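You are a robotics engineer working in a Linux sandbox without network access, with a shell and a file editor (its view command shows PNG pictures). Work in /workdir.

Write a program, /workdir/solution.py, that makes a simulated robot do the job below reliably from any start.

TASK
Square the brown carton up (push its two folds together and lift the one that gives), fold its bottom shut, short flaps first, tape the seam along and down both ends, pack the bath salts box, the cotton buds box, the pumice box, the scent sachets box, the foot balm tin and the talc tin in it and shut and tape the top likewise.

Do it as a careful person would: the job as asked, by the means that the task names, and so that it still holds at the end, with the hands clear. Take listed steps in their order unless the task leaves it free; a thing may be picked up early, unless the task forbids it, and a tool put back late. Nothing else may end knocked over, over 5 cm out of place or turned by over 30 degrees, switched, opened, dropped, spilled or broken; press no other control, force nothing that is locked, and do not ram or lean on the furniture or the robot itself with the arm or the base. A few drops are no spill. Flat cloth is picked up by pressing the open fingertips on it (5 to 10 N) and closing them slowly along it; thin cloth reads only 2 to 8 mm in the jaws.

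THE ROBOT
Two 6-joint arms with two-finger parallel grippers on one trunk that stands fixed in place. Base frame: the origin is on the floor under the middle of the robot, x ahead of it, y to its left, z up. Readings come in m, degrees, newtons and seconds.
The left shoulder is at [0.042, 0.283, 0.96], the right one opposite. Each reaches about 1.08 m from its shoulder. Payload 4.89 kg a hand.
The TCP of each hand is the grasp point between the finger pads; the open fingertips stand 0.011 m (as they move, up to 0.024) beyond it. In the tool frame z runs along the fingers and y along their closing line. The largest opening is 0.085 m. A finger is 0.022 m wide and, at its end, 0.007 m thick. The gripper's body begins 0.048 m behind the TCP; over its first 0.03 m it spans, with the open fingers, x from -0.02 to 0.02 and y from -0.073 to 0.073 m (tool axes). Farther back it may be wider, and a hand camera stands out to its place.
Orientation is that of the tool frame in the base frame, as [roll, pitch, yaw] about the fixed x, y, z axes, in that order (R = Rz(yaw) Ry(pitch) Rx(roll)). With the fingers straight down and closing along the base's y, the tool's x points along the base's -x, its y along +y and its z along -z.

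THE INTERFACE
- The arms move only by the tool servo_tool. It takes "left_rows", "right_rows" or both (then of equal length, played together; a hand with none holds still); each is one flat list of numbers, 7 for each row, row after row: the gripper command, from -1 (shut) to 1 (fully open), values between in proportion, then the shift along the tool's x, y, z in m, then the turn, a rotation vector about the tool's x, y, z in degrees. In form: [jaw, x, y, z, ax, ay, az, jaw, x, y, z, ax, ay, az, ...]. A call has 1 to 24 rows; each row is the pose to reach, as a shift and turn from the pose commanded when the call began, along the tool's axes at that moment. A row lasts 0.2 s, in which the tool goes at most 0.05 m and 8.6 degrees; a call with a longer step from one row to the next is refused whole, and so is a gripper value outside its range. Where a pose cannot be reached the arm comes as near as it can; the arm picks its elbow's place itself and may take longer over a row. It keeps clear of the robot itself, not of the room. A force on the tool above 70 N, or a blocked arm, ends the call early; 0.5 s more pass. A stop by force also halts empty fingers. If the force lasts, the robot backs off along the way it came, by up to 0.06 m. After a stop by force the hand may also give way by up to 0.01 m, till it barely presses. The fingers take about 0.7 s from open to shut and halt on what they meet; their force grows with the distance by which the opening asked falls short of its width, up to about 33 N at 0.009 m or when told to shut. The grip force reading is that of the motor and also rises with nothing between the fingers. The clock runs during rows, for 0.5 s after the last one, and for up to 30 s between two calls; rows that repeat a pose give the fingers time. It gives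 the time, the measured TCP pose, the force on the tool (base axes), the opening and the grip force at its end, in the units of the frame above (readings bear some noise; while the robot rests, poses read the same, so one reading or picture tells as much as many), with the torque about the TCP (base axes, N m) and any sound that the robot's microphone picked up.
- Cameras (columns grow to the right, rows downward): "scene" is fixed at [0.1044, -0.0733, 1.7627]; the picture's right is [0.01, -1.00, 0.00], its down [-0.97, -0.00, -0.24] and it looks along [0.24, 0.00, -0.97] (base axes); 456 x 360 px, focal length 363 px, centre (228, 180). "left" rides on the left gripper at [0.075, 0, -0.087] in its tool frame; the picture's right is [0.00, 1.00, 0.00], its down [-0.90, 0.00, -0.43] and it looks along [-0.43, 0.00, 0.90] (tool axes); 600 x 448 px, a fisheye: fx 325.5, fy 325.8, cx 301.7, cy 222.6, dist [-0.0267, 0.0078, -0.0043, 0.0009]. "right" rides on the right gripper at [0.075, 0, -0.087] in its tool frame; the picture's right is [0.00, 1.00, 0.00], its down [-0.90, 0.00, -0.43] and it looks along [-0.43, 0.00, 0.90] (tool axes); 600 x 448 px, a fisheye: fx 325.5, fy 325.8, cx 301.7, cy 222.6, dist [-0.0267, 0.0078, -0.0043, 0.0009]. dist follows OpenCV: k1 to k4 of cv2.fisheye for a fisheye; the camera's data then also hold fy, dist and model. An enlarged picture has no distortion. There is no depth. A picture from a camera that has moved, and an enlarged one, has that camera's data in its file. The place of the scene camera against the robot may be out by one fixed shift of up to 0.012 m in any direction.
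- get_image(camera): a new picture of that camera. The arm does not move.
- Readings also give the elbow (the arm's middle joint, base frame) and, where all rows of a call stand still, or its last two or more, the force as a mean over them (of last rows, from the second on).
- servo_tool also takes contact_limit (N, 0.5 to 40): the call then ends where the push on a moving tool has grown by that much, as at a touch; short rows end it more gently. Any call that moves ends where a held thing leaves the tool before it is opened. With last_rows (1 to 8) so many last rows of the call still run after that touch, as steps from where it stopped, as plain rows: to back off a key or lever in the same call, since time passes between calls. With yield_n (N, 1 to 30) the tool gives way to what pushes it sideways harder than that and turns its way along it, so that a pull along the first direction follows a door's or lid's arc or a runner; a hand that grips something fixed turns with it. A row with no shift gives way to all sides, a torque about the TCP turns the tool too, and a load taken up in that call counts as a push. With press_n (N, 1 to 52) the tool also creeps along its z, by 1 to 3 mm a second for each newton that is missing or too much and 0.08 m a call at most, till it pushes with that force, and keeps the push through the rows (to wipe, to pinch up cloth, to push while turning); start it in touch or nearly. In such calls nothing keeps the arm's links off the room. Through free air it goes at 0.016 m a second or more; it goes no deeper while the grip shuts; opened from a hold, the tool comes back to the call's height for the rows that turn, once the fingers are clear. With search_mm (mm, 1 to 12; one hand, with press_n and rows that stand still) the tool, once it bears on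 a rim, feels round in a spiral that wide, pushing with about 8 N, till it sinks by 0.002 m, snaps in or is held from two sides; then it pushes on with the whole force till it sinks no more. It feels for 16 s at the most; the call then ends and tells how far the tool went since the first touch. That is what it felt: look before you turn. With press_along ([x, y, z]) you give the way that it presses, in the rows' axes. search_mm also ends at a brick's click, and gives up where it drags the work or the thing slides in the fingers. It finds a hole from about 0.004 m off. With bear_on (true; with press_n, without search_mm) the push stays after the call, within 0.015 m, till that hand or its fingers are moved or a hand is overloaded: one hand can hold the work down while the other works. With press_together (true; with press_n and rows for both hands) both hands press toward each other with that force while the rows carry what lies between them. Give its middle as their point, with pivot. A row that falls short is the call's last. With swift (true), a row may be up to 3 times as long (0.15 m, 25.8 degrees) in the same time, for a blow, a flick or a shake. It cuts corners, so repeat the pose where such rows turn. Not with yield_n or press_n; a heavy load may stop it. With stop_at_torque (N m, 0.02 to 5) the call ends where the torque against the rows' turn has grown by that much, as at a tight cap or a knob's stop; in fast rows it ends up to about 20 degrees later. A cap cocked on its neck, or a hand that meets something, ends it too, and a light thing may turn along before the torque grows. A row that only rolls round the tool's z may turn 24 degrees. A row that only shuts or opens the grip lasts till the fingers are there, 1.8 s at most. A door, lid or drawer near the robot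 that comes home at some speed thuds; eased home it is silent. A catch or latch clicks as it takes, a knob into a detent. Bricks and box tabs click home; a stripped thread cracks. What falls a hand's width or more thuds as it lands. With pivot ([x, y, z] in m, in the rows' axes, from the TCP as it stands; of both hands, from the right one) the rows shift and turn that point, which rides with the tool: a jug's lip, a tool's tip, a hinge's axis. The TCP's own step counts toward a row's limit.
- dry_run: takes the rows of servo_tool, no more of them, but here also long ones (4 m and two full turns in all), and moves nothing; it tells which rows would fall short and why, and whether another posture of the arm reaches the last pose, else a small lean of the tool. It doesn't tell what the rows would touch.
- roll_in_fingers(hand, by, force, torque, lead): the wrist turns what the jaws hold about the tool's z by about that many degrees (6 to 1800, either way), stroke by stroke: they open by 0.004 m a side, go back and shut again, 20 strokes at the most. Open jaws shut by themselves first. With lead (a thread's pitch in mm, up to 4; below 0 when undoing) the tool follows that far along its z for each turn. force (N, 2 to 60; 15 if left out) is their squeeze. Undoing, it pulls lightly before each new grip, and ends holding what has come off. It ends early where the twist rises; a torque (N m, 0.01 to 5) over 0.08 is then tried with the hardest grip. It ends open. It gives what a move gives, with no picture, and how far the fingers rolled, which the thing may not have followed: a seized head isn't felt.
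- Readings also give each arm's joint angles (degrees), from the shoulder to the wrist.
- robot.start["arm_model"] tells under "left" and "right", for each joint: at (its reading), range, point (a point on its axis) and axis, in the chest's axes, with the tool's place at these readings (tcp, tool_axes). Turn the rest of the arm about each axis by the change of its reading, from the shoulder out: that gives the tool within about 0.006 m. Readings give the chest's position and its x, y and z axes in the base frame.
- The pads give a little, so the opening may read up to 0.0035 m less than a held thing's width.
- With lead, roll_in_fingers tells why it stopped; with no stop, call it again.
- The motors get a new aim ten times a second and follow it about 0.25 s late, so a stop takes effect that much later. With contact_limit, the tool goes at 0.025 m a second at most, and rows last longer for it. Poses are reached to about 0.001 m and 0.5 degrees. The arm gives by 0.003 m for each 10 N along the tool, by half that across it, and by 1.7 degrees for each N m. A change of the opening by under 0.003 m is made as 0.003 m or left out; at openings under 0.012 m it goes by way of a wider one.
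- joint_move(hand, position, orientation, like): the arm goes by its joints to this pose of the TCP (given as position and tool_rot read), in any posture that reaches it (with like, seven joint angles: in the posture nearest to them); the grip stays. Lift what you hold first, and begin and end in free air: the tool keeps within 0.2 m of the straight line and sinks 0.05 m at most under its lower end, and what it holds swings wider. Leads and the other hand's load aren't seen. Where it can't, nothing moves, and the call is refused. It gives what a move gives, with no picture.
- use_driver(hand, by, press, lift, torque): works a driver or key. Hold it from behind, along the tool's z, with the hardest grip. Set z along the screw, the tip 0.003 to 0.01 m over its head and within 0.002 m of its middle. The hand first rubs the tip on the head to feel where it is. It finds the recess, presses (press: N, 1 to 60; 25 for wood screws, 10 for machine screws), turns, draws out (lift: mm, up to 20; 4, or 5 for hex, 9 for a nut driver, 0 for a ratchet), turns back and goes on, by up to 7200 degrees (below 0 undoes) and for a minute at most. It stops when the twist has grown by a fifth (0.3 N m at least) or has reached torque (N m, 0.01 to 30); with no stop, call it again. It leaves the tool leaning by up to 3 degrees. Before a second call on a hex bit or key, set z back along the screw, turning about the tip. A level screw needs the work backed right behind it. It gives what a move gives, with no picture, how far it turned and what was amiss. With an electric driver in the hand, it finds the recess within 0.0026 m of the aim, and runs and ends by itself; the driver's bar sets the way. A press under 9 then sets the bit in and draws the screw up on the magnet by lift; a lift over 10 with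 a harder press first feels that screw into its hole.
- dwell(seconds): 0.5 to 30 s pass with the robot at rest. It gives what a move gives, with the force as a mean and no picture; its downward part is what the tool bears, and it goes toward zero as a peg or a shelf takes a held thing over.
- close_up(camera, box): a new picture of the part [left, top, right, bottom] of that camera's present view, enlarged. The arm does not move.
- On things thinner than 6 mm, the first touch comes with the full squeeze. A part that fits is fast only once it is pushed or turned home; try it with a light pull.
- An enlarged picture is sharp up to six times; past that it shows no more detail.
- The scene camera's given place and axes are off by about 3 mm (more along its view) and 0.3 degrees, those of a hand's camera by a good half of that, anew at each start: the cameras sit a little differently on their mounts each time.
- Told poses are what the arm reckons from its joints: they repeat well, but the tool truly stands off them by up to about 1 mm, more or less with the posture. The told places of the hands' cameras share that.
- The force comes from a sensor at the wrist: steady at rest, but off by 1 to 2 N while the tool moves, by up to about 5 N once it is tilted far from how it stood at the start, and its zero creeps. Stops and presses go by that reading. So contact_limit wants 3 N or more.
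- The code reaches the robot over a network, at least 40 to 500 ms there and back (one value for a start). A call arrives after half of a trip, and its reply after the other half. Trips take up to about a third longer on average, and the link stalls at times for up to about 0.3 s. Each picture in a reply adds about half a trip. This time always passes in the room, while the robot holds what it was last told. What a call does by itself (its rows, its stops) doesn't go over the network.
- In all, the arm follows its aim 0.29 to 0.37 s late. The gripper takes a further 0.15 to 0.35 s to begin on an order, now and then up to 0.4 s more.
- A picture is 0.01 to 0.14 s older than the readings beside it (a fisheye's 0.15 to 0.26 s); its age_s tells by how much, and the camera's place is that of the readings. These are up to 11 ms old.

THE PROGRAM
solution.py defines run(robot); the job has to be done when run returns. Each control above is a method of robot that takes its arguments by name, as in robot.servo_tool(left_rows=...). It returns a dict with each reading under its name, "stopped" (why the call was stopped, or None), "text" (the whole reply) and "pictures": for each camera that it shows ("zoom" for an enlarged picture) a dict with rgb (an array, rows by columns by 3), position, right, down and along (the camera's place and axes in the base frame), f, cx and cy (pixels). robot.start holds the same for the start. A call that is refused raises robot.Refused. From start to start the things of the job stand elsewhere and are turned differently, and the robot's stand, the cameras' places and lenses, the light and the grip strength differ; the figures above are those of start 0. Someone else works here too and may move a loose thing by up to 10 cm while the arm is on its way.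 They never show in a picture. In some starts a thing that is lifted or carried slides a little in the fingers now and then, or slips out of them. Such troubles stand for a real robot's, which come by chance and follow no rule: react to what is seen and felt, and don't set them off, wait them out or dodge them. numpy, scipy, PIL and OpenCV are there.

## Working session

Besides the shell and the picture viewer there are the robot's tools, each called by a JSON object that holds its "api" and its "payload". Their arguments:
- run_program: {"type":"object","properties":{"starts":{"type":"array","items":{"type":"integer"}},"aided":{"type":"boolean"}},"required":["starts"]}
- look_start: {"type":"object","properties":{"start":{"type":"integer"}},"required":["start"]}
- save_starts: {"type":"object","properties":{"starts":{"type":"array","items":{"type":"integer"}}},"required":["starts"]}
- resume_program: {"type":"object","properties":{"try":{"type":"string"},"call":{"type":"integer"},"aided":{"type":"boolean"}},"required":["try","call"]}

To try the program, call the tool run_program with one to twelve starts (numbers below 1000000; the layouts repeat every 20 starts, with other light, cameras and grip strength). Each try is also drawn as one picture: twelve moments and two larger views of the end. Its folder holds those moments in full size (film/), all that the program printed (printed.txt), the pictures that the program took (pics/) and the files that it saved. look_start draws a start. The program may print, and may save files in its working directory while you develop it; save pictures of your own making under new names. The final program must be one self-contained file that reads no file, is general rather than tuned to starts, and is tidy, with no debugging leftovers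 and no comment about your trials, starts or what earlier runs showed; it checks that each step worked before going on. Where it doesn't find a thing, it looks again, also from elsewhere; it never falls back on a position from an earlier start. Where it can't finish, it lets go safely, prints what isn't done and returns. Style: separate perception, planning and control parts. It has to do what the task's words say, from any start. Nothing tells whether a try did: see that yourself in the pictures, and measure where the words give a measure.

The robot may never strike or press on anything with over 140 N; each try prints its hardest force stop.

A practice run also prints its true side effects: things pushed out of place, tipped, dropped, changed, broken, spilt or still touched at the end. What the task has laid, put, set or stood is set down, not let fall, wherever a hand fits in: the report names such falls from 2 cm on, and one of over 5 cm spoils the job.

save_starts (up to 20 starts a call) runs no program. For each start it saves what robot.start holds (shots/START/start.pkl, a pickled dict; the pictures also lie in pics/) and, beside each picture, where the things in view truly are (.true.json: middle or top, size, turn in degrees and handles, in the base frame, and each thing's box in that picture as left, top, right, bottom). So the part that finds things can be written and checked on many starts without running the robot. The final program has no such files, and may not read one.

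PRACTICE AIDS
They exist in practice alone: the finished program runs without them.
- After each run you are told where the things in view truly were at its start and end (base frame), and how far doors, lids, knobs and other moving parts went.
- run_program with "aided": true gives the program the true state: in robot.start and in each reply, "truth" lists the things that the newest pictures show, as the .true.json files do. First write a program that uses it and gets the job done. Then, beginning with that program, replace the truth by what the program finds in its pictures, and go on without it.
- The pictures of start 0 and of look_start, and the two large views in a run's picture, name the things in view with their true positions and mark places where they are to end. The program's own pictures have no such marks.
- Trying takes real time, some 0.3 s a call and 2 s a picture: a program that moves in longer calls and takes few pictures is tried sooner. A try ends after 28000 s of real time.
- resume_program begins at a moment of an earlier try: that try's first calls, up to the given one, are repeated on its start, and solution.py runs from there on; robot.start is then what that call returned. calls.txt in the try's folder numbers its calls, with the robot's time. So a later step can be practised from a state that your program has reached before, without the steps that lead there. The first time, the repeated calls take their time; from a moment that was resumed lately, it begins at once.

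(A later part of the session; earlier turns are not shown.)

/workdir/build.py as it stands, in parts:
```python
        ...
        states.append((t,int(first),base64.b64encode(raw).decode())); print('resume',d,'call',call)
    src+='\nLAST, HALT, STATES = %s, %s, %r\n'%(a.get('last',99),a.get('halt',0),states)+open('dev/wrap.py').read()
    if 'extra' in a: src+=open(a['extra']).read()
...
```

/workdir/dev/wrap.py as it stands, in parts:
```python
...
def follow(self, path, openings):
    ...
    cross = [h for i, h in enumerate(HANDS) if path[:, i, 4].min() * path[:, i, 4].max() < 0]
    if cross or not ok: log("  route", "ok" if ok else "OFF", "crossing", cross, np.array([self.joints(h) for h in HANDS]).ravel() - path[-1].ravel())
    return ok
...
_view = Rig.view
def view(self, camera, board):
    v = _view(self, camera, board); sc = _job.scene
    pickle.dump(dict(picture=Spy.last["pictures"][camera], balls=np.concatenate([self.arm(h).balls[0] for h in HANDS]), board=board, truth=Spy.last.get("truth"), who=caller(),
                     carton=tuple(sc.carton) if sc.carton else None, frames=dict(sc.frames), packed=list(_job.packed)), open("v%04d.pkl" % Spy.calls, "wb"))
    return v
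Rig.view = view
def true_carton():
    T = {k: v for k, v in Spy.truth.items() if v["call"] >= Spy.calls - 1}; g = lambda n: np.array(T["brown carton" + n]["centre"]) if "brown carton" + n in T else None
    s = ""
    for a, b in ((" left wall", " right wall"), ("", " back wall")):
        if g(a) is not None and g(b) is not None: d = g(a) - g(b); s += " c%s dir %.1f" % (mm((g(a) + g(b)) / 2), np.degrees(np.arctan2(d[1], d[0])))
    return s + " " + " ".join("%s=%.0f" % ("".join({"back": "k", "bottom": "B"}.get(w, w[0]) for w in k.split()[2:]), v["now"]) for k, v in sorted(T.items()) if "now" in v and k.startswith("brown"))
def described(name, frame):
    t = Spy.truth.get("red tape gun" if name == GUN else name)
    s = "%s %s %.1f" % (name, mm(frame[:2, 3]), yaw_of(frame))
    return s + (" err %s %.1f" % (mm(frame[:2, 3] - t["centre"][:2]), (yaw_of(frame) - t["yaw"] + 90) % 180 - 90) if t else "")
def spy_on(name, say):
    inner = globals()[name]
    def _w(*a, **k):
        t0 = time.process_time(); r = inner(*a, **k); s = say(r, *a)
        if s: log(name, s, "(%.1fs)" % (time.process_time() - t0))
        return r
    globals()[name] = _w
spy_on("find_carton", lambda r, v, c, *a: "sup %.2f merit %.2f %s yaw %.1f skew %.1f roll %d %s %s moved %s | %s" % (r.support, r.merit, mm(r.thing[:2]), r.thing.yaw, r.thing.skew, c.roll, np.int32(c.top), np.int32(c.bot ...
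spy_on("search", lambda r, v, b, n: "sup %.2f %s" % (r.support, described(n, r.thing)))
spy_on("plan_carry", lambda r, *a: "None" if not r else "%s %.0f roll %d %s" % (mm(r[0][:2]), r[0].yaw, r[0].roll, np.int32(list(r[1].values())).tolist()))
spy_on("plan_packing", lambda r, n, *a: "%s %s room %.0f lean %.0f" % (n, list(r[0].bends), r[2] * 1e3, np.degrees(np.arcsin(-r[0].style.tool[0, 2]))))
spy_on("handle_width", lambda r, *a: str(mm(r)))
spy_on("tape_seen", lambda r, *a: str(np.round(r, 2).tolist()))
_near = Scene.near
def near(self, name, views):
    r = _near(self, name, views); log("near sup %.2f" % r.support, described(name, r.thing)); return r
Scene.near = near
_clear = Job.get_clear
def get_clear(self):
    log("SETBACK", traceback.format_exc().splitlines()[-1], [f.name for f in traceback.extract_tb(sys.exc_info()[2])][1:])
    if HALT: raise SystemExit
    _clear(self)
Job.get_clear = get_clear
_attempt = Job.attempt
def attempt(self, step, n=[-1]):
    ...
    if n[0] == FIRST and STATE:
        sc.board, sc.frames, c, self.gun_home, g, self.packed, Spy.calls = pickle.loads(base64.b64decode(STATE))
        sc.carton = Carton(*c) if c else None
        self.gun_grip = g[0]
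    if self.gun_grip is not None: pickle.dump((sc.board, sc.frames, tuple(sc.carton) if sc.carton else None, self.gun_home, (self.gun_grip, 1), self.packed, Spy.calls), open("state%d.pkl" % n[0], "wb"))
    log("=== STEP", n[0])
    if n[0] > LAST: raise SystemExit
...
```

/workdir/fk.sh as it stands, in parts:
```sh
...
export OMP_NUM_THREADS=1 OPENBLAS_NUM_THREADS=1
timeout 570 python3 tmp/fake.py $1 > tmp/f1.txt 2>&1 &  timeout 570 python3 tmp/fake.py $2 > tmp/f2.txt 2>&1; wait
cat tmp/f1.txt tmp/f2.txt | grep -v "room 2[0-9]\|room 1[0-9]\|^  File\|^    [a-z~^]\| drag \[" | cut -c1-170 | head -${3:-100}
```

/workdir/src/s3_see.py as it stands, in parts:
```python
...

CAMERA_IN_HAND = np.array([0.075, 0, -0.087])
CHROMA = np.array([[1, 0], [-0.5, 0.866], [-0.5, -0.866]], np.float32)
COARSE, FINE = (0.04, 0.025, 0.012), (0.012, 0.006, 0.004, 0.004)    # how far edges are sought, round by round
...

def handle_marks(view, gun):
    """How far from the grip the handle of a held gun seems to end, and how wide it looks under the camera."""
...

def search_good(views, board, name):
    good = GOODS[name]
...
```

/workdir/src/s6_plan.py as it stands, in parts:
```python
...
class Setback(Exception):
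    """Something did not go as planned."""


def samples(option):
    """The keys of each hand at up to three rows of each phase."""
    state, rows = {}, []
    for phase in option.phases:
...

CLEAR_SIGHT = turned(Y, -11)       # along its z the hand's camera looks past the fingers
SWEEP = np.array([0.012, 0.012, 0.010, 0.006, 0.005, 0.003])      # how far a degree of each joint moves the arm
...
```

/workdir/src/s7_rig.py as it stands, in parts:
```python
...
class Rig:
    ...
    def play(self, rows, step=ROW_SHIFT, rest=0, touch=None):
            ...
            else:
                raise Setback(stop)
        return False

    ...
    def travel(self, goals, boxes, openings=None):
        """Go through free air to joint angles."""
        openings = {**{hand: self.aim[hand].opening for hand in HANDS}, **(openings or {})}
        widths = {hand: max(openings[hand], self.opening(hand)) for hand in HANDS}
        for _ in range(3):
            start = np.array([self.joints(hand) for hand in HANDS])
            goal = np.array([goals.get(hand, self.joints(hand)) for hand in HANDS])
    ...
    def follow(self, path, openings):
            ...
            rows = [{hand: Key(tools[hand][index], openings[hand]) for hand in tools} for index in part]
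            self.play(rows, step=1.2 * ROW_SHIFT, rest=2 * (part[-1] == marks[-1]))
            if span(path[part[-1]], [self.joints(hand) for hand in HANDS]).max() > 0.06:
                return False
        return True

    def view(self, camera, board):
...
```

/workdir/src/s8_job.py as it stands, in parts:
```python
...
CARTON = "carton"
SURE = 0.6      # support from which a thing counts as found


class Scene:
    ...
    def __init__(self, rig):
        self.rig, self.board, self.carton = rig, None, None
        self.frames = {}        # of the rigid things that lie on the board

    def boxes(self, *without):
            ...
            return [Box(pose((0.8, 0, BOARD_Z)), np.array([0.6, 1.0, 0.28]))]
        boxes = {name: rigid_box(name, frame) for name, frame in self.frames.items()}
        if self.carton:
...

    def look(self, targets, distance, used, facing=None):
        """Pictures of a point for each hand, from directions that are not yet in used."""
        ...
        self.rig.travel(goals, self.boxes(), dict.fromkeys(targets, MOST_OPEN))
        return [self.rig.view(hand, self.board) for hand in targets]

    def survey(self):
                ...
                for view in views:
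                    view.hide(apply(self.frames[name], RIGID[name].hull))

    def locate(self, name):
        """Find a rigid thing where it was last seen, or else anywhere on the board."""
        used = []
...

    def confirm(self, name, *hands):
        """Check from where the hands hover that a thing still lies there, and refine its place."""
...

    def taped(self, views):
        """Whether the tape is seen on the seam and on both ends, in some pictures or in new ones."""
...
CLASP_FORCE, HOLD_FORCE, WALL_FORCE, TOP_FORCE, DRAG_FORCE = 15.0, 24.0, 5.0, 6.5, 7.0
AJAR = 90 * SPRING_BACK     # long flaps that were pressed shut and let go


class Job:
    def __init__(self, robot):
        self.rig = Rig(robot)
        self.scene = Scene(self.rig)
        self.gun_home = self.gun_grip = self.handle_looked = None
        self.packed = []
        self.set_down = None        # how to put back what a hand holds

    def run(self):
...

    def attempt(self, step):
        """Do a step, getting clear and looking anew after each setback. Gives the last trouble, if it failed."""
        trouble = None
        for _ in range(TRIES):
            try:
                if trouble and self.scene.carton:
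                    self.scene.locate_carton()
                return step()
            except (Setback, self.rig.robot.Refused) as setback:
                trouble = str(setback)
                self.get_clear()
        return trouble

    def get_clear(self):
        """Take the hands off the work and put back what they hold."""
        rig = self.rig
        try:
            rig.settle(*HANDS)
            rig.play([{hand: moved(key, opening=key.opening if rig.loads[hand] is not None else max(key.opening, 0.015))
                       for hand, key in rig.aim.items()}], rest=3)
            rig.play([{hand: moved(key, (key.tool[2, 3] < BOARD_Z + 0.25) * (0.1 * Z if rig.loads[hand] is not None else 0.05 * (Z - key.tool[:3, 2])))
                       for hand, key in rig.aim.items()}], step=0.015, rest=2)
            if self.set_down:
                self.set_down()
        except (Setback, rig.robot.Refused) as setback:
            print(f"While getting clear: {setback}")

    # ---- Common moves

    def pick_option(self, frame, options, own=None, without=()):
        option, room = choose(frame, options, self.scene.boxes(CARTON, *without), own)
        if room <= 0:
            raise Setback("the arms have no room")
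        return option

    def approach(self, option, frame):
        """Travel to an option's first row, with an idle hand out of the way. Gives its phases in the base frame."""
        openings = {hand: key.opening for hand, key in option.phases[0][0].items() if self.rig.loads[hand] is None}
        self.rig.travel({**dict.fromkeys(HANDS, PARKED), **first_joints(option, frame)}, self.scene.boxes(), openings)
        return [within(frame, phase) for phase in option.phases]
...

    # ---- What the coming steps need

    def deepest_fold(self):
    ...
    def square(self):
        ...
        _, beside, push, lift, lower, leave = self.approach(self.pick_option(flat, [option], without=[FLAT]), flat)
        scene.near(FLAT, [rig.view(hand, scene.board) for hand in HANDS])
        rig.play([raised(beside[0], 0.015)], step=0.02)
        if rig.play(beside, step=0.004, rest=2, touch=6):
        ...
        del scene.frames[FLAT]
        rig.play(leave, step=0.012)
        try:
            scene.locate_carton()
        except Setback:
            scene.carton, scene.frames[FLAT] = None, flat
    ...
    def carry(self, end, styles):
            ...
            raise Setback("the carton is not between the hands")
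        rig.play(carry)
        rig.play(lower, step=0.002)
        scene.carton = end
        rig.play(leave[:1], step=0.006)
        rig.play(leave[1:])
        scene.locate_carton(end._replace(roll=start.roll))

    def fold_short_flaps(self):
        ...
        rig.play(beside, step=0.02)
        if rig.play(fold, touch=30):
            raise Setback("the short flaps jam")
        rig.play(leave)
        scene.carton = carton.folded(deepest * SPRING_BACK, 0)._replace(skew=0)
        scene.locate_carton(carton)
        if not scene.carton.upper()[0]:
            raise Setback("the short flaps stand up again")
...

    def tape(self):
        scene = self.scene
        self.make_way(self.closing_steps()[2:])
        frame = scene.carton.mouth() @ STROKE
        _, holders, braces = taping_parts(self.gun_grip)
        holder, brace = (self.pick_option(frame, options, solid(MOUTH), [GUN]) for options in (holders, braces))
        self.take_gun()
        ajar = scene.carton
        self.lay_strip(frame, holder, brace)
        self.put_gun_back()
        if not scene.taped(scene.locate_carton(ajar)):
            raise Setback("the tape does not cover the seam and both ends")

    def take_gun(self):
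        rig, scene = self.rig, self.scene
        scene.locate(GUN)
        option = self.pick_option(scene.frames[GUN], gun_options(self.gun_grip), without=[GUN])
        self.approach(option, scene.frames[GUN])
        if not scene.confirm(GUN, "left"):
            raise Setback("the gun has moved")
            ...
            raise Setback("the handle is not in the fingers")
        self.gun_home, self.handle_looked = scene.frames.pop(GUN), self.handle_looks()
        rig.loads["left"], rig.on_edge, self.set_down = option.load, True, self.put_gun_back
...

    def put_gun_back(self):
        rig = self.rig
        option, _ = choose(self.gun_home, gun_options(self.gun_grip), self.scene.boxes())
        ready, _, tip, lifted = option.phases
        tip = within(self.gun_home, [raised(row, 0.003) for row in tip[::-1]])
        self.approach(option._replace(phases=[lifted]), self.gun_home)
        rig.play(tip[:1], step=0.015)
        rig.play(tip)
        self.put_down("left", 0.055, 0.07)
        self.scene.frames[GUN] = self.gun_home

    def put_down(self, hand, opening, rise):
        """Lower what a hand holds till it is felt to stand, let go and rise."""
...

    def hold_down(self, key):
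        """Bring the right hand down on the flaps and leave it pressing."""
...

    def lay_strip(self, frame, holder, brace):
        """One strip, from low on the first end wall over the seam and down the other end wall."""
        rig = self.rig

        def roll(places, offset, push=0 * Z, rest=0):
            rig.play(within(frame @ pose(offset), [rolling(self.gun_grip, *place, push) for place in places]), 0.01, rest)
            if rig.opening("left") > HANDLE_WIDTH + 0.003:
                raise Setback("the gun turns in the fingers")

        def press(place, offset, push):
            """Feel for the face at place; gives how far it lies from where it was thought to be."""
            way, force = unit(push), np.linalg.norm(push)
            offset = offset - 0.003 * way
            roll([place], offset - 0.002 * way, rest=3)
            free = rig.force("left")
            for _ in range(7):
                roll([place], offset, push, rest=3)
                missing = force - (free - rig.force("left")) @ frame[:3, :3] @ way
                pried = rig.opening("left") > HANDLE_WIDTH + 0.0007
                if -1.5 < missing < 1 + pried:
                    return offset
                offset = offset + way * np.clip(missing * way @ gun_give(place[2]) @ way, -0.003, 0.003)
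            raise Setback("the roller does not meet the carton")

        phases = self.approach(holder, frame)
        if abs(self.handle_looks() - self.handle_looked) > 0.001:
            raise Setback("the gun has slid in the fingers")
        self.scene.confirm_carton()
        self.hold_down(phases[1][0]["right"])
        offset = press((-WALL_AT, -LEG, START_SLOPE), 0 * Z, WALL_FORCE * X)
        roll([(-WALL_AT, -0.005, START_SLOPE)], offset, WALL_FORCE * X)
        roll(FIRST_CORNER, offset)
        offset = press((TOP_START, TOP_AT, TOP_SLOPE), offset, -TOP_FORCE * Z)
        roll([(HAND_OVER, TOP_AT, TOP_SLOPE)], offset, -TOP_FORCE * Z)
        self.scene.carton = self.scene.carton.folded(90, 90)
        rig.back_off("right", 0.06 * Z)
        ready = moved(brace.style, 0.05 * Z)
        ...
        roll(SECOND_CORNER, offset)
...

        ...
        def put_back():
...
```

```bash
cd /workdir && python3 - <<'E'
exec(open('tmp/ed.py').read())
cut(S3,'def handle_marks(','def search_good(','''def roller_gauge(view, close, gun):
    """A reading of a held gun that changes as its roller moves in the gun's frame.

    The handle's end shows how it slides along; a close view of its width shows how it turns between the pads.
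    """
    def border(seen_in, start, across, along, first, last):
        steps = np.arange(first, last, 0.00005)
        colours = seen_in.colours(apply(gun, start + steps[:, None] * across + np.linspace(-1, 1, 15)[:, None, None] * along))
        change = np.nan_to_num(np.linalg.norm(colours[:, 10:] - colours[:, :-10], axis=-1))
        return steps[5 + np.argmax(np.median(change, 0))]

    end = border(view, GUN_GRIP + GUN_MARK * Z, X, 0.005 * Y, 0.012, 0.042)
    width = sum(border(close, GUN_MARK, side, 0.008 * X, 0.008, 0.0135) for side in (Y, -Y))
    rise = np.log(width) * (apply(np.linalg.inv(gun), [close.origin])[0] - GUN_MARK)[2]
    return np.array([0.8 * end, 0, rise * (GUN_ROLLER - GUN_GRIP)[0] / (GUN_MARK - GUN_GRIP)[0]])


''')
sub(S3,'CAMERA_IN_HAND = np.array([0.075, 0, -0.087])\n','')
sub(S6,'CLEAR_SIGHT = ','CAMERA_IN_HAND = np.array([0.075, 0, -0.087])\nCLEAR_SIGHT = ')
sub(S2,'GUN_ROLL = ','GUN_MARK = np.array([-0.107, -0.0165, 0.013])   # on the handle, before the camera of the hand that holds it\nGUN_ROLL = ')

# ---- moves
sub(S5,'LEG, WALL_TOP, TOP_START, HAND_OVER, TOP_END = 0.056, -0.014, -0.099, -0.055, 0.105','LEG, WALL_TOP, TOP_START, HAND_OVER, TOP_END = 0.056, -0.014, -0.099, -0.055, 0.107')
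cut(S5,'# Round a corner the roller','TEARING =','''# The roller's way: along, height, slope. Round a corner it goes clear, as it would catch in the creases.
FIRST_WALL = stages((0, -WALL_AT, -LEG, START_SLOPE), (2, -WALL_AT, -0.005, START_SLOPE))
FIRST_CORNER = stages((0, -WALL_AT - 0.004, -0.003, START_SLOPE), (2, -WALL_AT - 0.003, 0.012, 54), (2, 0.005 - WALL_AT, 0.021, 60),
                      (2, TOP_START, TOP_AT + 0.007, TOP_SLOPE))
EARLY_SEAM = stages((0, TOP_START, TOP_AT, TOP_SLOPE), (2, HAND_OVER, TOP_AT, TOP_SLOPE))
LATE_SEAM = stages((0, HAND_OVER, TOP_AT, TOP_SLOPE), (6, 0.092, TOP_AT, 74), (1, TOP_END, TOP_AT, LATE_SLOPE))
SECOND_CORNER = stages((0, 0.109, TOP_AT + 0.004, 78), (4, 0.121, TOP_AT + 0.002, 105), (4, WALL_AT + 0.006, 0.005, 130),
                       (4, WALL_AT + 0.006, WALL_TOP, END_SLOPE))
SECOND_WALL = stages((0, WALL_AT, WALL_TOP, END_SLOPE), (2, WALL_AT, -LEG, END_SLOPE))
''')
sub(S5,'FIRST_CORNER[-1], (HAND_OVER, TOP_AT, TOP_SLOPE))','FIRST_CORNER[-1], EARLY_SEAM[-1])')
sub(S5,'gun((0.03, TOP_AT, 70), *SECOND','gun(LATE_SEAM[3], *SECOND')

# ---- rig
sub(S6,'''    """Something did not go as planned."""
''','''    """Something did not go as planned."""


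class OutOfReach(Setback):
    """An arm could not take a pose."""
''')
sub(S7,'''            else:
                raise Setback(stop)''','''            else:
                raise (OutOfReach if stop == "out of reach" else Setback)(stop)''')
sub(S7,'''        openings = {**{hand: self.aim[hand].opening for hand in HANDS}, **(openings or {})}
''','''        openings = {hand: key.opening if self.loads[hand] is not None else (openings or {}).get(hand, key.opening)
                    for hand, key in self.aim.items()}
''')
sub(S7,'"""Go through free air to joint angles."""','"""Go through free air to joint angles; a hand that holds something keeps its grip."""')
sub(S7,'''        for _ in range(3):
            start''','''        for _ in range(5):
            start''')
sub(S7,'''            self.play(rows, step=1.2 * ROW_SHIFT, rest=2 * (part[-1] == marks[-1]))
''','''            try:
                self.play(rows, step=1.2 * ROW_SHIFT, rest=2 * (part[-1] == marks[-1]))
            except OutOfReach:
                return False
''')
cut(S7,'    def view(self','@@@END','') if False else None
s=open(S7).read(); i=s.index('    def view(self')
open(S7,'w').write(s[:i]+'''    def view(self, camera, board):
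        picture = self.robot.get_image(camera=camera)["pictures"][camera]
        return View(picture, np.concatenate([self.arm(hand).balls[0] for hand in HANDS]), board)

    def gauge_gun(self, in_hand):
        """The reading of where the gun sits in the left hand."""
        gun, view = self.tool("left") @ in_hand, self.view("left", None)
        corner = np.maximum(view.project(apply(gun, [GUN_MARK]))[0] - (80, 60), 0)
        close = self.robot.close_up(camera="left", box=np.int32([*corner, *corner + (160, 120)]).tolist())["pictures"]["zoom"]
        return roller_gauge(view, View(close, np.zeros((0, 4))), gun)


class Roller:
    """Guides the roller of the held gun by feel. Places are given as along, height and slope in a stroke's frame."""

    def __init__(self, rig, frame, in_hand):
        self.rig, self.frame, self.in_hand = rig, frame, in_hand
        self.offset = 0 * Z     # how far the faces lie from where they were thought to be
        self.free = None        # what the wrist reads just off the face

    def go(self, places, push=0 * Z, rest=0, touch=15):
        rows = within(self.frame @ pose(self.offset), [rolling(self.in_hand, *place, push) for place in places])
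        if self.rig.play(rows, 0.01, rest, touch):
            raise Setback("the roller catches")
        if self.rig.opening("left") > HANDLE_WIDTH + 0.003:
            raise Setback("the gun turns in the fingers")

    def land(self, place, push):
        """Come up to a face, not quite in touch."""
        self.offset = self.offset - 0.006 * unit(push)
        self.go([place], rest=3)
        self.free, self.offset = self.rig.force("left"), self.offset + 0.003 * unit(push)

    def press(self, places, push):
        """Roll along a face, setting the push right at each place."""
        way, force = unit(push), np.linalg.norm(push)
        for place in places:
            for _ in range(8):
                self.go([place], push, rest=3)
                missing = force - (self.free - self.rig.force("left")) @ self.frame[:3, :3] @ way
                pried = self.rig.opening("left") > HANDLE_WIDTH + 0.0007
                if -2 < missing < 1.2 + pried:
                    break
                self.offset = self.offset + way * np.clip(missing * way @ gun_give(place[2]) @ way, -0.003, 0.003)
            else:
                raise Setback("the roller does not meet the carton")


''')

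# ---- scene
sub(S8,'''        self.frames = {}        # of the rigid things that lie on the board
''','''        self.doubts = []        # the states in which the carton was before moves whose outcome is not yet seen
        self.frames = {}        # of the rigid things that lie on the board
        self.camera_error = 0 * Z       # of the scene camera's place
''')
cut(S8,'        boxes = {name: rigid_box','    def look(','''        boxes = [rigid_box(name, frame) for name, frame in self.frames.items() if name not in without]
        if self.carton and CARTON not in without:
            boxes += [carton.box() for carton in (self.carton, *self.doubts)]
        return behind(self.board) + boxes

    def expect(self, carton):
        self.carton, self.doubts = carton, self.doubts + [self.carton]

    def view(self, camera):
        view = self.rig.view(camera, self.board)
        view.origin -= self.camera_error * (camera == "scene")
        return view

''')
sub(S8,'return [self.rig.view(hand, self.board) for hand in targets]','return [self.view(hand) for hand in targets]')
sub(S8,'''                    view.hide(apply(self.frames[name], RIGID[name].hull))
''','''                    view.hide(apply(self.frames[name], RIGID[name].hull))
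        error = flat[:3, 3] - self.frames[FLAT][:3, 3]
        self.camera_error = error * (np.linalg.norm(error) < 0.025)
''')
cut(S8,'    def confirm(self','    def taped(','''    def confirm(self, name, camera):
        """Check that a thing still lies there; a hand that hovers over it refines its place."""
        found = self.near(name, [self.view(camera)])
        if found.support < SURE or apart(self.frames[name], found.thing)[0] > MOVED:
            return False
        if camera in HANDS:
            self.frames[name] = found.thing
        return True

    def locate_carton(self):
        """Find the opened carton, which is as expected or else still as it was before. Gives the pictures."""
        used = []
        for wide in (False, True, True):
            views = self.look(dict.fromkeys(HANDS, self.carton.frame()[:3, 3]), 0.42 + 0.06 * wide, used)
            found = find_carton(views, self.carton, wide)
            found = max([found._replace(merit=found.merit + 0.3)] + [find_carton(views, carton, wide) for carton in self.doubts],
                        key=lambda found: found.merit)
            if found.support > SURE:
                self.carton, self.doubts = found.thing, []
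                return views
        raise Setback("the carton is not to be seen as it should be")

    def confirm_carton(self):
        """Check, with the hands about to touch it, that the carton still stands there."""
        found = find_carton([self.view(camera) for camera in ("scene", *HANDS)], self.carton)
        if found.support < SURE / 2 or apart(self.carton.frame(), found.thing.frame())[0] > MOVED:
            raise Setback("the carton has moved")

''')
sub(S8,'SURE = 0.6      # support from which a thing counts as found\n','SURE = 0.6      # support from which a thing counts as found\nMOVED = 0.014   # shift from which it counts as moved\n')
sub(S8,'''        self.gun_home = self.gun_grip = self.handle_looked = None
        self.packed = []
        self.set_down = None        # how to put back what a hand holds
''','''        self.gun_home = self.gun_grip = self.gun_gauge = None
        self.packed = []
        self.held = None
''')
sub(S8,'''class Job:
''','''Held = namedtuple("Held", "name hand home put_back")


class Job:
''')
sub(S8,'AJAR = 90 * SPRING_BACK     # long flaps that were pressed shut and let go\n\n\n','AJAR = 44       # long flaps that were pressed shut and let go\n')
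cut(S8,'    def attempt(self','    # ---- Common moves','''    def attempt(self, step):
        """Do a step, getting clear and looking anew after each setback. Gives the last trouble, if it failed."""
        trouble = None
        for _ in range(TRIES):
            try:
                self.empty_hands()
                if trouble and self.scene.carton:
                    self.scene.locate_carton()
                return step()
            except (Setback, self.rig.robot.Refused) as setback:
                trouble = str(setback)
                self.get_clear()
        return trouble

    def get_clear(self):
        """Take the hands off the work: first the one that holds something, while the other may keep the carton down."""
        rig = self.rig
        rig.settle(*HANDS)
        for hand in sorted(HANDS, key=lambda hand: rig.loads[hand] is None):
            tool = rig.tool(hand)
            if tool[2, 3] < BOARD_Z + 0.4:
                with suppress(Setback, rig.robot.Refused):
                    rig.back_off(hand, 0.1 * Z if rig.loads[hand] is not None else 0.05 * (Z - tool[:3, 2]))

    def empty_hands(self):
        """Put back what a hand holds; if it has slipped out, find where it fell."""
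        held = self.held
        if held and self.rig.holds(held.hand):
            held.put_back()
        elif held:
            self.let_go(MOST_OPEN)
            self.scene.frames[held.name] = held.home
            self.scene.locate(held.name)

''')
sub(S1,'from collections import namedtuple\n','from collections import namedtuple\nfrom contextlib import suppress\n')
sub(S8,'''        openings = {hand: key.opening for hand, key in option.phases[0][0].items() if self.rig.loads[hand] is None}
''','''        openings = {hand: key.opening for hand, key in option.phases[0][0].items()}
''')
sub(S8,'''        scene.near(FLAT, [rig.view(hand, scene.board) for hand in HANDS])
''','''        if not scene.confirm(FLAT, "scene"):
            raise Setback("the flat carton has moved")
''')
sub(S8,'''        rig.play(carry)
        rig.play(lower, step=0.002)
        scene.carton = end
''','''        scene.expect(end)
        rig.play(carry)
        rig.play(lower, step=0.002)
''')
sub(S8,'scene.locate_carton(end._replace(roll=start.roll))','scene.locate_carton()')
sub(S8,'''        if rig.play(fold, touch=30):
            raise Setback("the short flaps jam")
        rig.play(leave)
        scene.carton = carton.folded(deepest * SPRING_BACK, 0)._replace(skew=0)
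        scene.locate_carton(carton)
''','''        if rig.play(fold, touch=30):
            raise Setback("the short flaps jam")
        scene.expect(carton.folded(deepest * SPRING_BACK, 0)._replace(skew=0))
        rig.play(leave)
        scene.locate_carton()
''')
sub(S8,'''        rig.play(leave, step=0.012)
        scene.carton = carton.folded(85, AJAR)
        scene.locate_carton(carton)
''','''        scene.expect(carton.folded(85, AJAR))
        rig.play(leave, step=0.012)
        scene.locate_carton()
''')
cut(S8,'    def tape(self):','    def take_gun(','''    def tape(self):
        scene = self.scene
        if scene.carton.upper()[1] == 90 and scene.taped([]):
            return
        self.make_way(self.closing_steps()[2:])
        frame = scene.carton.mouth() @ STROKE
        _, holders, braces = taping_parts(self.gun_grip)
        holder, brace = (self.pick_option(frame, options, solid(MOUTH), [GUN]) for options in (holders, braces))
        self.take_gun()
        self.lay_strip(frame, holder, brace)
        self.put_gun_back()
        views = scene.locate_carton()
        if scene.carton.upper()[1] < 90 or not scene.taped(views):
            raise Setback("the tape does not cover the seam and both ends")

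''')
cut(S8,'        self.gun_home, self.handle_looked =','    def put_gun_back(','''        self.gun_gauge = rig.gauge_gun(self.gun_grip)
        self.take_up(GUN, "left", option.load, self.put_gun_back)
        rig.play(tip)
        rig.play(lifted, step=0.015)

    def gun_as_held(self):
        """The gun's frame in the hand, with any slide since it was taken."""
        slide = self.rig.gauge_gun(self.gun_grip) - self.gun_gauge
        if np.abs(slide).max() > 0.016:
            raise Setback("the gun has slid too far in the fingers")
        return self.gun_grip @ pose(slide)

''')
cut(S8,'''        self.put_down("left", 0.055, 0.07)''','    def hold_down(','''        self.put_down(0.055, 0.07)
        self.scene.frames[GUN] = self.gun_home

''')
sub(S8,'''    # ---- What the coming steps need
''','''    def take_up(self, name, hand, load, put_back):
        self.held = Held(name, hand, self.scene.frames.pop(name), put_back)
        self.rig.loads[hand], self.rig.on_edge = load, name == GUN

    def let_go(self, opening):
        hand, self.held = self.held.hand, None
        self.rig.loads[hand], self.rig.on_edge = None, False
        self.rig.grip(hand, opening)

    def put_down(self, opening, rise):
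        """Lower what is held till it is felt to stand, let go and rise."""
        rig, hand = self.rig, self.held.hand
        rig.play([{hand: moved(rig.aim[hand], -2 * HOVER * Z)}], step=0.002, touch=3.5)
        self.let_go(opening)
        rig.play([{hand: moved(rig.aim[hand], rise * Z)}], step=0.02)

    # ---- What the coming steps need
''')
cut(S8,'    def lay_strip(','    def take_good(','''    def lay_strip(self, frame, holder, brace):
        """One strip, from low on the first end wall over the seam and down the other end wall."""
        rig, scene = self.rig, self.scene
        hold = self.approach(holder, frame)[1][0]["right"]
        scene.confirm_carton()
        self.hold_down(hold)
        roller = Roller(rig, frame, self.gun_as_held())
        roller.land(FIRST_WALL[0], WALL_FORCE * X)
        roller.press(FIRST_WALL, WALL_FORCE * X)
        roller.go(FIRST_CORNER)
        roller.land(EARLY_SEAM[0], -TOP_FORCE * Z)
        scene.expect(scene.carton.folded(90, 90))
        roller.press(EARLY_SEAM, -TOP_FORCE * Z)
        rig.back_off("right", 0.06 * Z)
        ready = moved(brace.style, 0.05 * Z)
        rig.travel({"right": inverse("right", frame @ ready.tool, brace.bends["right"])},
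                   scene.boxes(CARTON) + [scene.carton.box()], {"right": ready.opening})
        self.hold_down(Key(frame @ brace.style.tool, brace.style.opening))
        roller.press(LATE_SEAM, -TOP_FORCE * Z)
        roller.go(SECOND_CORNER[:1], rest=2)
        roller.in_hand, roller.offset = self.gun_as_held(), roller.offset * X
        roller.go(SECOND_CORNER)
        roller.land(SECOND_WALL[0], -WALL_FORCE * X)
        roller.press(SECOND_WALL, -WALL_FORCE * X)
        roller.go(TEARING, touch=None)
        rig.back_off("right", 0.05 * Z)

    def pack(self, name):
        rig, scene, good = self.rig, self.scene, GOODS[name]
        self.make_way([self.packing_step()])
        under = [GOODS[other].size[2] for other in self.packed if abs(GOODS[other].place - good.place) < 0.02]
        place = self.take_good(name, 2 * CARD - scene.carton.height() + sum(under))
        hand, = place.bends
        ready, low, over, _ = (moved(row[hand], opening=rig.aim[hand].opening) for [row] in self.approach(place, scene.carton.frame()))
        scene.confirm_carton()
        for shift in np.outer((0, 0.007, -0.007), scene.carton.frame()[:3, 0]):
            rig.play([{hand: moved(ready, shift + (rig.aim[hand].tool - ready.tool)[2, 3] * Z)}], step=0.005)
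            rig.play([{hand: moved(low, shift)}], step=0.005, touch=5)
            short = (rig.aim[hand].tool - low.tool)[2, 3]
            if short < 0.005:
                break
            rig.back_off(hand, HOVER * Z)
        else:
            raise Setback(f"the {name} does not go down into the carton")
        rig.play([{hand: moved(over, shift * good.round + 3 * short * Z)}], step=0.003, touch=5)
        if not rig.holds(hand):
            raise Setback(f"the {name} has slipped out of the fingers")
        self.put_down(good.size[1] + 0.008, (ready.tool - low.tool)[2, 3])
        self.packed.append(name)

''')
sub(S8,'self.put_down(hand, at[hand].opening, 0.07)','self.put_down(at[hand].opening, 0.07)')
sub(S8,'''        del scene.frames[name]
        rig.loads[hand], self.set_down = carried(np.linalg.inv(pick.style.tool), good_balls(name)), put_back
''','''        self.take_up(name, hand, carried(np.linalg.inv(pick.style.tool), good_balls(name)), put_back)
''')
# dev
W='dev/wrap.py'
sub(W,'spy_on("handle_width", lambda r, *a: str(mm(r)))','''def _gg(r, view, close, gun):
    t = Spy.truth.get("red tape gun"); s = ""
    if t:
        c, h = apply(np.linalg.inv(gun), [t["centre"], t["handles"][0]]); s = "true du %.1f dw %.1f" % (c[0] * 1e3, 1e3 * (c[2] + (c[2] - h[2]) * 1.5))
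    pickle.dump(dict(picture=Spy.last["pictures"]["zoom"], gun=gun, truth=t), open("z%04d.pkl" % Spy.calls, "wb"))
    return "%s %s" % (mm(r - (_job.gun_gauge if _job.held else r)), s)
spy_on("roller_gauge", _gg)''')
sub(W,'''    if not cross and ok: pass''','') if False else None
sub(W,'''    if cross or not ok: log("  route", "ok" if ok else "OFF", "crossing", cross,''','''    if not ok: log("  joints", np.array([self.joints(h) for h in HANDS]).ravel())
    if cross or not ok: log("  route", "ok" if ok else "OFF", "crossing", cross,''')
sub(W,'''        sc.board, sc.frames, c, self.gun_home, g, self.packed, Spy.calls = pickle.loads(base64.b64decode(STATE))''','''        sc.board, sc.frames, c, self.gun_home, g, self.packed, Spy.calls = pickle.loads(base64.b64decode(STATE))
        sc.camera_error = g[1] * np.ones(3) * (np.ndim(g[1]) > 0)''')
sub(W,'(self.gun_grip, 1)','(self.gun_grip, sc.camera_error)')
sub(W,'''        self.gun_grip = g[0]
''','''        self.gun_grip = g[0]
        if sc.carton: sc.locate_carton()
''')
F='tmp/fake.py'
cut(F,"    sc.locate_carton=","    play=rig.play",'''    def lc(): sc.look(dict.fromkeys(HANDS,sc.carton.frame()[:3,3]),0.42,[]); sc.doubts=[]; return []
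    sc.locate_carton=lc; sc.view=lambda c:None
    job.squeeze=lambda f:15; rig.gauge_gun=lambda g:0*Z; rig.holds=lambda h:True; globals()['tape_seen']=lambda *a:[1]
    Roller.press=lambda s,places,push:s.go(places,push)
''')
cut(F,"    def lay(frame","    carry=job.carry",'')
E
grep -n "gun_home" src/s8_job.py; ./build.py && ./fk.sh "2" "16" 30
```

```text
141:        self.gun_home = self.gun_grip = self.gun_gauge = None
268:        self.gun_home = self.scene.frames[GUN]
269:        self.gun_grip = plan_gun_grip(self.gun_home, self.scene.boxes(GUN))
441:        option, _ = choose(self.gun_home, gun_options(self.gun_grip), self.scene.boxes())
443:        tip = within(self.gun_home, [raised(row, 0.003) for row in tip[::-1]])
444:        self.approach(option._replace(phases=[lifted]), self.gun_home)
448:        self.scene.frames[GUN] = self.gun_home
start 2
2 sim 768 s, 256 calls, cpu 40 s; gun lean 0
start 16
16 sim 818 s, 274 calls, cpu 44 s; gun lean 0
```

```bash
cd /workdir && python3 - <<'E'
exec(open('tmp/ed.py').read())
sub(S8,'''        self.gun_home = self.gun_grip = self.gun_gauge = None
        self.packed = []
        self.held = None
''','''        self.gun_grip = self.gun_gauge = self.held = None
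        self.packed = []
        self.strayed = {}       # where things belong that slipped out of the fingers
''')
sub(S8,'''        self.gun_home = self.scene.frames[GUN]
        self.gun_grip = plan_gun_grip(self.gun_home, self.scene.boxes(GUN))''','''        self.gun_grip = plan_gun_grip(self.scene.frames[GUN], self.scene.boxes(GUN))''')
sub(S8,'''            self.scene.frames[held.name] = held.home
''','''            self.scene.frames[held.name] = self.strayed[held.name] = held.home
''')
sub(S8,'Held(name, hand, self.scene.frames.pop(name), put_back)','Held(name, hand, self.strayed.pop(name, self.scene.frames.pop(name)), put_back)')
sub(S8,'''        self.make_way(self.closing_steps()[2:])
''','''        scene.locate(GUN)
        self.gun_grip = plan_gun_grip(scene.frames[GUN], scene.boxes(GUN))
        self.make_way(self.closing_steps()[2:])
''')
sub(S8,'''        rig, scene = self.rig, self.scene
        scene.locate(GUN)
        option''','''        rig, scene = self.rig, self.scene
        option''')
cut(S8,'    def put_gun_back(','    def hold_down(','''    def put_gun_back(self):
        rig, home = self.rig, self.held.home
        option, _ = choose(home, gun_options(self.gun_grip), self.scene.boxes())
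        _, _, tip, lifted = option.phases
        tip = within(home, [raised(row, 0.003) for row in tip[::-1]])
        self.approach(option._replace(phases=[lifted]), home)
        rig.play(tip[:1], step=0.015)
        rig.play(tip)
        self.put_down(0.055, 0.07)
        self.scene.frames[GUN] = home

''')
sub('dev/wrap.py','self.gun_home, g,','_, g,'); sub('dev/wrap.py','self.gun_home, (self','None, (self')
E
./build.py && ./fk.sh "5 1" "3 9" 30; (for i in $(seq 1 20); do sleep 60; top -b -n1 | head -12 | tail -6; done > tmp/top.txt 2>&1 &)
```

```text
start 5
    330   43 carry roll 0 to 30 0 -100 [[-30, 28, 1, 1], [-45, 38, 1, 1]] room 7
    443   44 pack pumice box ['right'] room 4 lean 36
    481   45 pack scent sachets box ['right'] room 4 lean -24
5 sim 807 s, 275 calls, cpu 54 s; gun lean 0
start 1
    320   45 carry roll 0 to 60 40 -90 [[-30, 28, 1, 1], [-45, 38, 1, 1]] room 1
1 sim 784 s, 270 calls, cpu 55 s; gun lean 0
start 3
     92    2 square room 2 0 {'left': 1, 'right': 1}
    377   24 carry roll 270 to -60 0 -100 [[-15, 48, -1, 1], [-45, 38, 1, 1]] room 4
    397   32 carry roll 360 to 0 80 -70 [[-75, 48, -1, 1], [-45, 38, 1, 1]] room 4
3 sim 901 s, 301 calls, cpu 45 s; gun lean 0
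start 9
    315   33 carry roll -90 to -60 -40 -110 [[-15, 48, -1, 1], [-45, 38, 1, 1]] room 4
    334   43 carry roll 0 to 30 40 -80 [[-45, 48, -1, 1], [-45, 38, 1, 1]] room 5
    356   43 pack bath salts box ['right'] room 3 lean 24
9 sim 790 s, 269 calls, cpu 53 s; gun lean 0
```

```bash
cd /workdir && cp -r src tmp/src_v2 && cat tmp/P.py; (export OMP_NUM_THREADS=1 OPENBLAS_NUM_THREADS=1; nice -n 19 python3 tmp/fake.py 0 4 6 7 8 10 11 12 13 14 15 17 18 19 > tmp/all1.txt 2>&1 &)
```

```text
import glob
for f in sorted(glob.glob("/workdir/src/s[1-8]_*.py")): exec(compile(open(f).read(),f,"exec"))
import json,time
np.set_printoptions(precision=3,suppress=True,linewidth=170)
```

{"api": "run_program", "payload": {"starts": [5,3], "aided": true}}

```text
start 5: the program ran to its end; ended at 532 s after 235 calls; force stops 0; side effects: none; picture: runs/042_start5/film.png
truly, at the start (base frame, m): brown carton middle [0.444, 0.254, 0.75], turned -90.0 degrees; bath salts box middle [0.525, -0.189, 0.766], turned -170.0 degrees; brown carton inside top [0.4, 0.255, 0.826], turned -90.0 degrees; cotton buds box middle [0.557, -0.069, 0.764], turned -90.0 degrees; pumice box middle [0.43, -0.219, 0.762], turned 6.0 degrees; scent sachets box middle [0.437, -0.064, 0.763], turned 82.0 degrees; foot balm tin middle [0.399, -0.153, 0.763], turned 80.0 degrees; talc tin middle [0.367, -0.079, 0.767], turned -113.0 degrees; red tape gun middle [0.458, 0.516, 0.777], turned -2.0 degrees; brown carton left top flap middle [0.53, 0.289, 0.756], turned to 0.0 degrees (shut 90.0, open 0.0); brown carton front top flap middle [0.533, 0.254, 0.75], turned to 0.0 degrees (shut 90.0, open 0.0); brown carton right top flap middle [0.528, 0.069, 0.752], turned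 to -0.0 degrees (shut 90.0, open 0.0); carton leaflet middle [0.771, 0.047, 0.873], turned -97.0 degrees; brown carton left wall middle [0.445, 0.29, 0.756], turned to 2.0 degrees (shut 90.0, open 0.0); brown carton right wall middle [0.443, 0.069, 0.752], turned to 2.0 degrees (shut 90.0, open 0.0); brown carton back top flap middle [0.532, 0.104, 0.759], turned to 0.0 degrees (shut 90.0, open 0.0)
truly, at the end (base frame, m): brown carton middle [0.442, 0.178, 0.874], turned -136.0 degrees; bath salts box middle [0.525, -0.189, 0.766], turned -170.0 degrees; brown carton inside top [0.495, 0.123, 0.919], turned -136.0 degrees; cotton buds box middle [0.557, -0.069, 0.764], turned -90.0 degrees; pumice box middle [0.431, -0.219, 0.762], turned 6.0 degrees; scent sachets box middle [0.437, -0.063, 0.763], turned 82.0 degrees; foot balm tin middle [0.399, -0.153, 0.763], turned 80.0 degrees; talc tin middle [0.367, -0.079, 0.767], turned -113.0 degrees; brown carton front bottom flap middle [0.463, 0.156, 0.948], turned to 52.9 degrees (shut 90.0, open 0.0); brown carton left bottom flap middle [0.547, 0.173, 0.923], turned to 87.6 degrees (shut 90.0, open 0.0); brown carton back bottom flap middle [0.526, 0.088, 0.948], turned to 52.9 degrees (shut 90.0, open 0.0); brown carton right bottom flap middle [0.441, 0.071, 0.923], turned to 87.6 degrees (shut 90.0, open 0.0); red tape gun middle [0.462, 0.511, 0.777], turned -4.0 degrees
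truly, parts that move: brown carton left top flap turns from 90 (shut) to 0 (open) degrees: 0 at the start, 0 to 0 on the way, 0 at the end; brown carton front top flap turns from 90 (shut) to 0 (open) degrees: 0 at the start, -0.2 to 1 on the way, -0.1 at the end; brown carton right top flap turns from 90 (shut) to 0 (open) degrees: -0 at the start, -0 to -0 on the way, -0 at the end; brown carton left wall turns from 90 (shut) to 0 (open) degrees: 2 at the start, 2 to 127.3 on the way, 89.3 at the end; brown carton right wall turns from 90 (shut) to 0 (open) degrees: 2 at the start, 2 to 127.3 on the way, 89.2 at the end; brown carton back top flap turns from 90 (shut) to 0 (open) degrees: 0 at the start, 0 to 1.2 on the way, 1.2 at the end; brown carton right bottom flap turns from 90 (shut) to 0 (open) degrees: -0 at the start, -0 to 138.7 on the way, 87.6 at the end; brown carton back bottom flap turns from 90 (shut) to 0 (open) degrees: 0 at the start, 0 to 90.3 on the way, 52.9 at the end
Stopped: the gun has slid too far in the fingers. Not done: tape the bottom; turn the carton upright; pack the bath salts box; pack the cotton buds box; pack the pumice box; pack the scent sachets box; pack the foot balm tin; pack the talc tin; fold the top's short flaps; fold its long flaps; tape the top.

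start 3: the program ran to its end; ended at 118 s after 63 calls; force stops 0; side effects: none; picture: runs/042_start3/film.png
truly, at the start (base frame, m): brown carton middle [0.434, 0.177, 0.75], turned 78.0 degrees; bath salts box middle [0.449, -0.197, 0.766], turned 78.0 degrees; brown carton inside top [0.478, 0.168, 0.826], turned 78.0 degrees; cotton buds box middle [0.56, -0.063, 0.764], turned -90.0 degrees; pumice box middle [0.364, -0.115, 0.762], turned 131.0 degrees; scent sachets box middle [0.447, -0.004, 0.763], turned 41.0 degrees; foot balm tin middle [0.356, -0.213, 0.763], turned 165.0 degrees; talc tin middle [0.34, -0.031, 0.767], turned -25.0 degrees; brown carton back bottom flap middle [0.552, 0.305, 0.759], turned to 0.0 degrees (shut 90.0, open 0.0); brown carton back wall middle [0.465, 0.324, 0.759], turned to 178.0 degrees (shut 90.0, open 0.0); brown carton front bottom flap middle [0.521, 0.158, 0.75], turned to 0.0 degrees (shut 90.0, open 0.0); brown carton left bottom flap middle [0.51, 0.125, 0.756], turned to 0.0 degrees (shut 90.0, open 0.0); packing board middle [0.455, 0.195, 0.744], turned -90.0 degrees; carton leaflet middle [0.751, -0.001, 0.873], turned -88.0 degrees; red tape gun middle [0.457, 0.522, 0.777], turned -2.0 degrees; brown carton back top flap middle [0.379, 0.342, 0.759], turned to 0.0 degrees (shut 90.0, open 0.0)
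truly, at the end (base frame, m): brown carton middle [0.435, 0.139, 0.75], turned 78.0 degrees; bath salts box middle [0.449, -0.197, 0.766], turned 78.0 degrees; brown carton inside top [0.479, 0.13, 0.826], turned 78.0 degrees; cotton buds box middle [0.56, -0.063, 0.764], turned -90.0 degrees; pumice box middle [0.364, -0.115, 0.762], turned 131.0 degrees; scent sachets box middle [0.415, -0.013, 0.763], turned 39.0 degrees; foot balm tin middle [0.356, -0.213, 0.763], turned 165.0 degrees; talc tin middle [0.34, -0.031, 0.767], turned -25.0 degrees; red tape gun middle [0.457, 0.522, 0.777], turned -2.0 degrees; brown carton back wall middle [0.466, 0.286, 0.759], turned to 178.0 degrees (shut 90.0, open 0.0); brown carton back top flap middle [0.379, 0.304, 0.759], turned to 0.0 degrees (shut 90.0, open 0.0); brown carton back bottom flap middle [0.553, 0.268, 0.759], turned to 0.0 degrees (shut 90.0, open 0.0)
truly, parts that move: brown carton back bottom flap turns from 90 (shut) to 0 (open) degrees: 0 at the start, 0 to 0 on the way, 0 at the end; brown carton back wall turns from 90 (shut) to 0 (open) degrees: 178 at the start, 178 to 178 on the way, 178 at the end; brown carton front bottom flap turns from 90 (shut) to 0 (open) degrees: 0 at the start, 0 to 0 on the way, 0 at the end; brown carton left bottom flap turns from 90 (shut) to 0 (open) degrees: 0 at the start, 0 to 0 on the way, 0 at the end; brown carton back top flap turns from 90 (shut) to 0 (open) degrees: 0 at the start, 0 to 0 on the way, 0 at the end; brown carton left top flap turns from 90 (shut) to 0 (open) degrees: 0 at the start, 0 to 0 on the way, 0 at the end; brown carton left wall turns from 90 (shut) to 0 (open) degrees: 2 at the start, 2 to 2 on the way, 2 at the end; brown carton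 front top flap turns from 90 (shut) to 0 (open) degrees: 0 at the start, 0 to 0 on the way, 0 at the end
Stopped: something is in the way beside the carton. Not done: square the carton up; turn its bottom up; fold the bottom's short flaps; fold its long flaps; tape the bottom; turn the carton upright; pack the bath salts box; pack the cotton buds box; pack the pumice box; pack the scent sachets box; pack the foot balm tin; pack the talc tin; fold the top's short flaps; fold its long flaps; tape the top.
```

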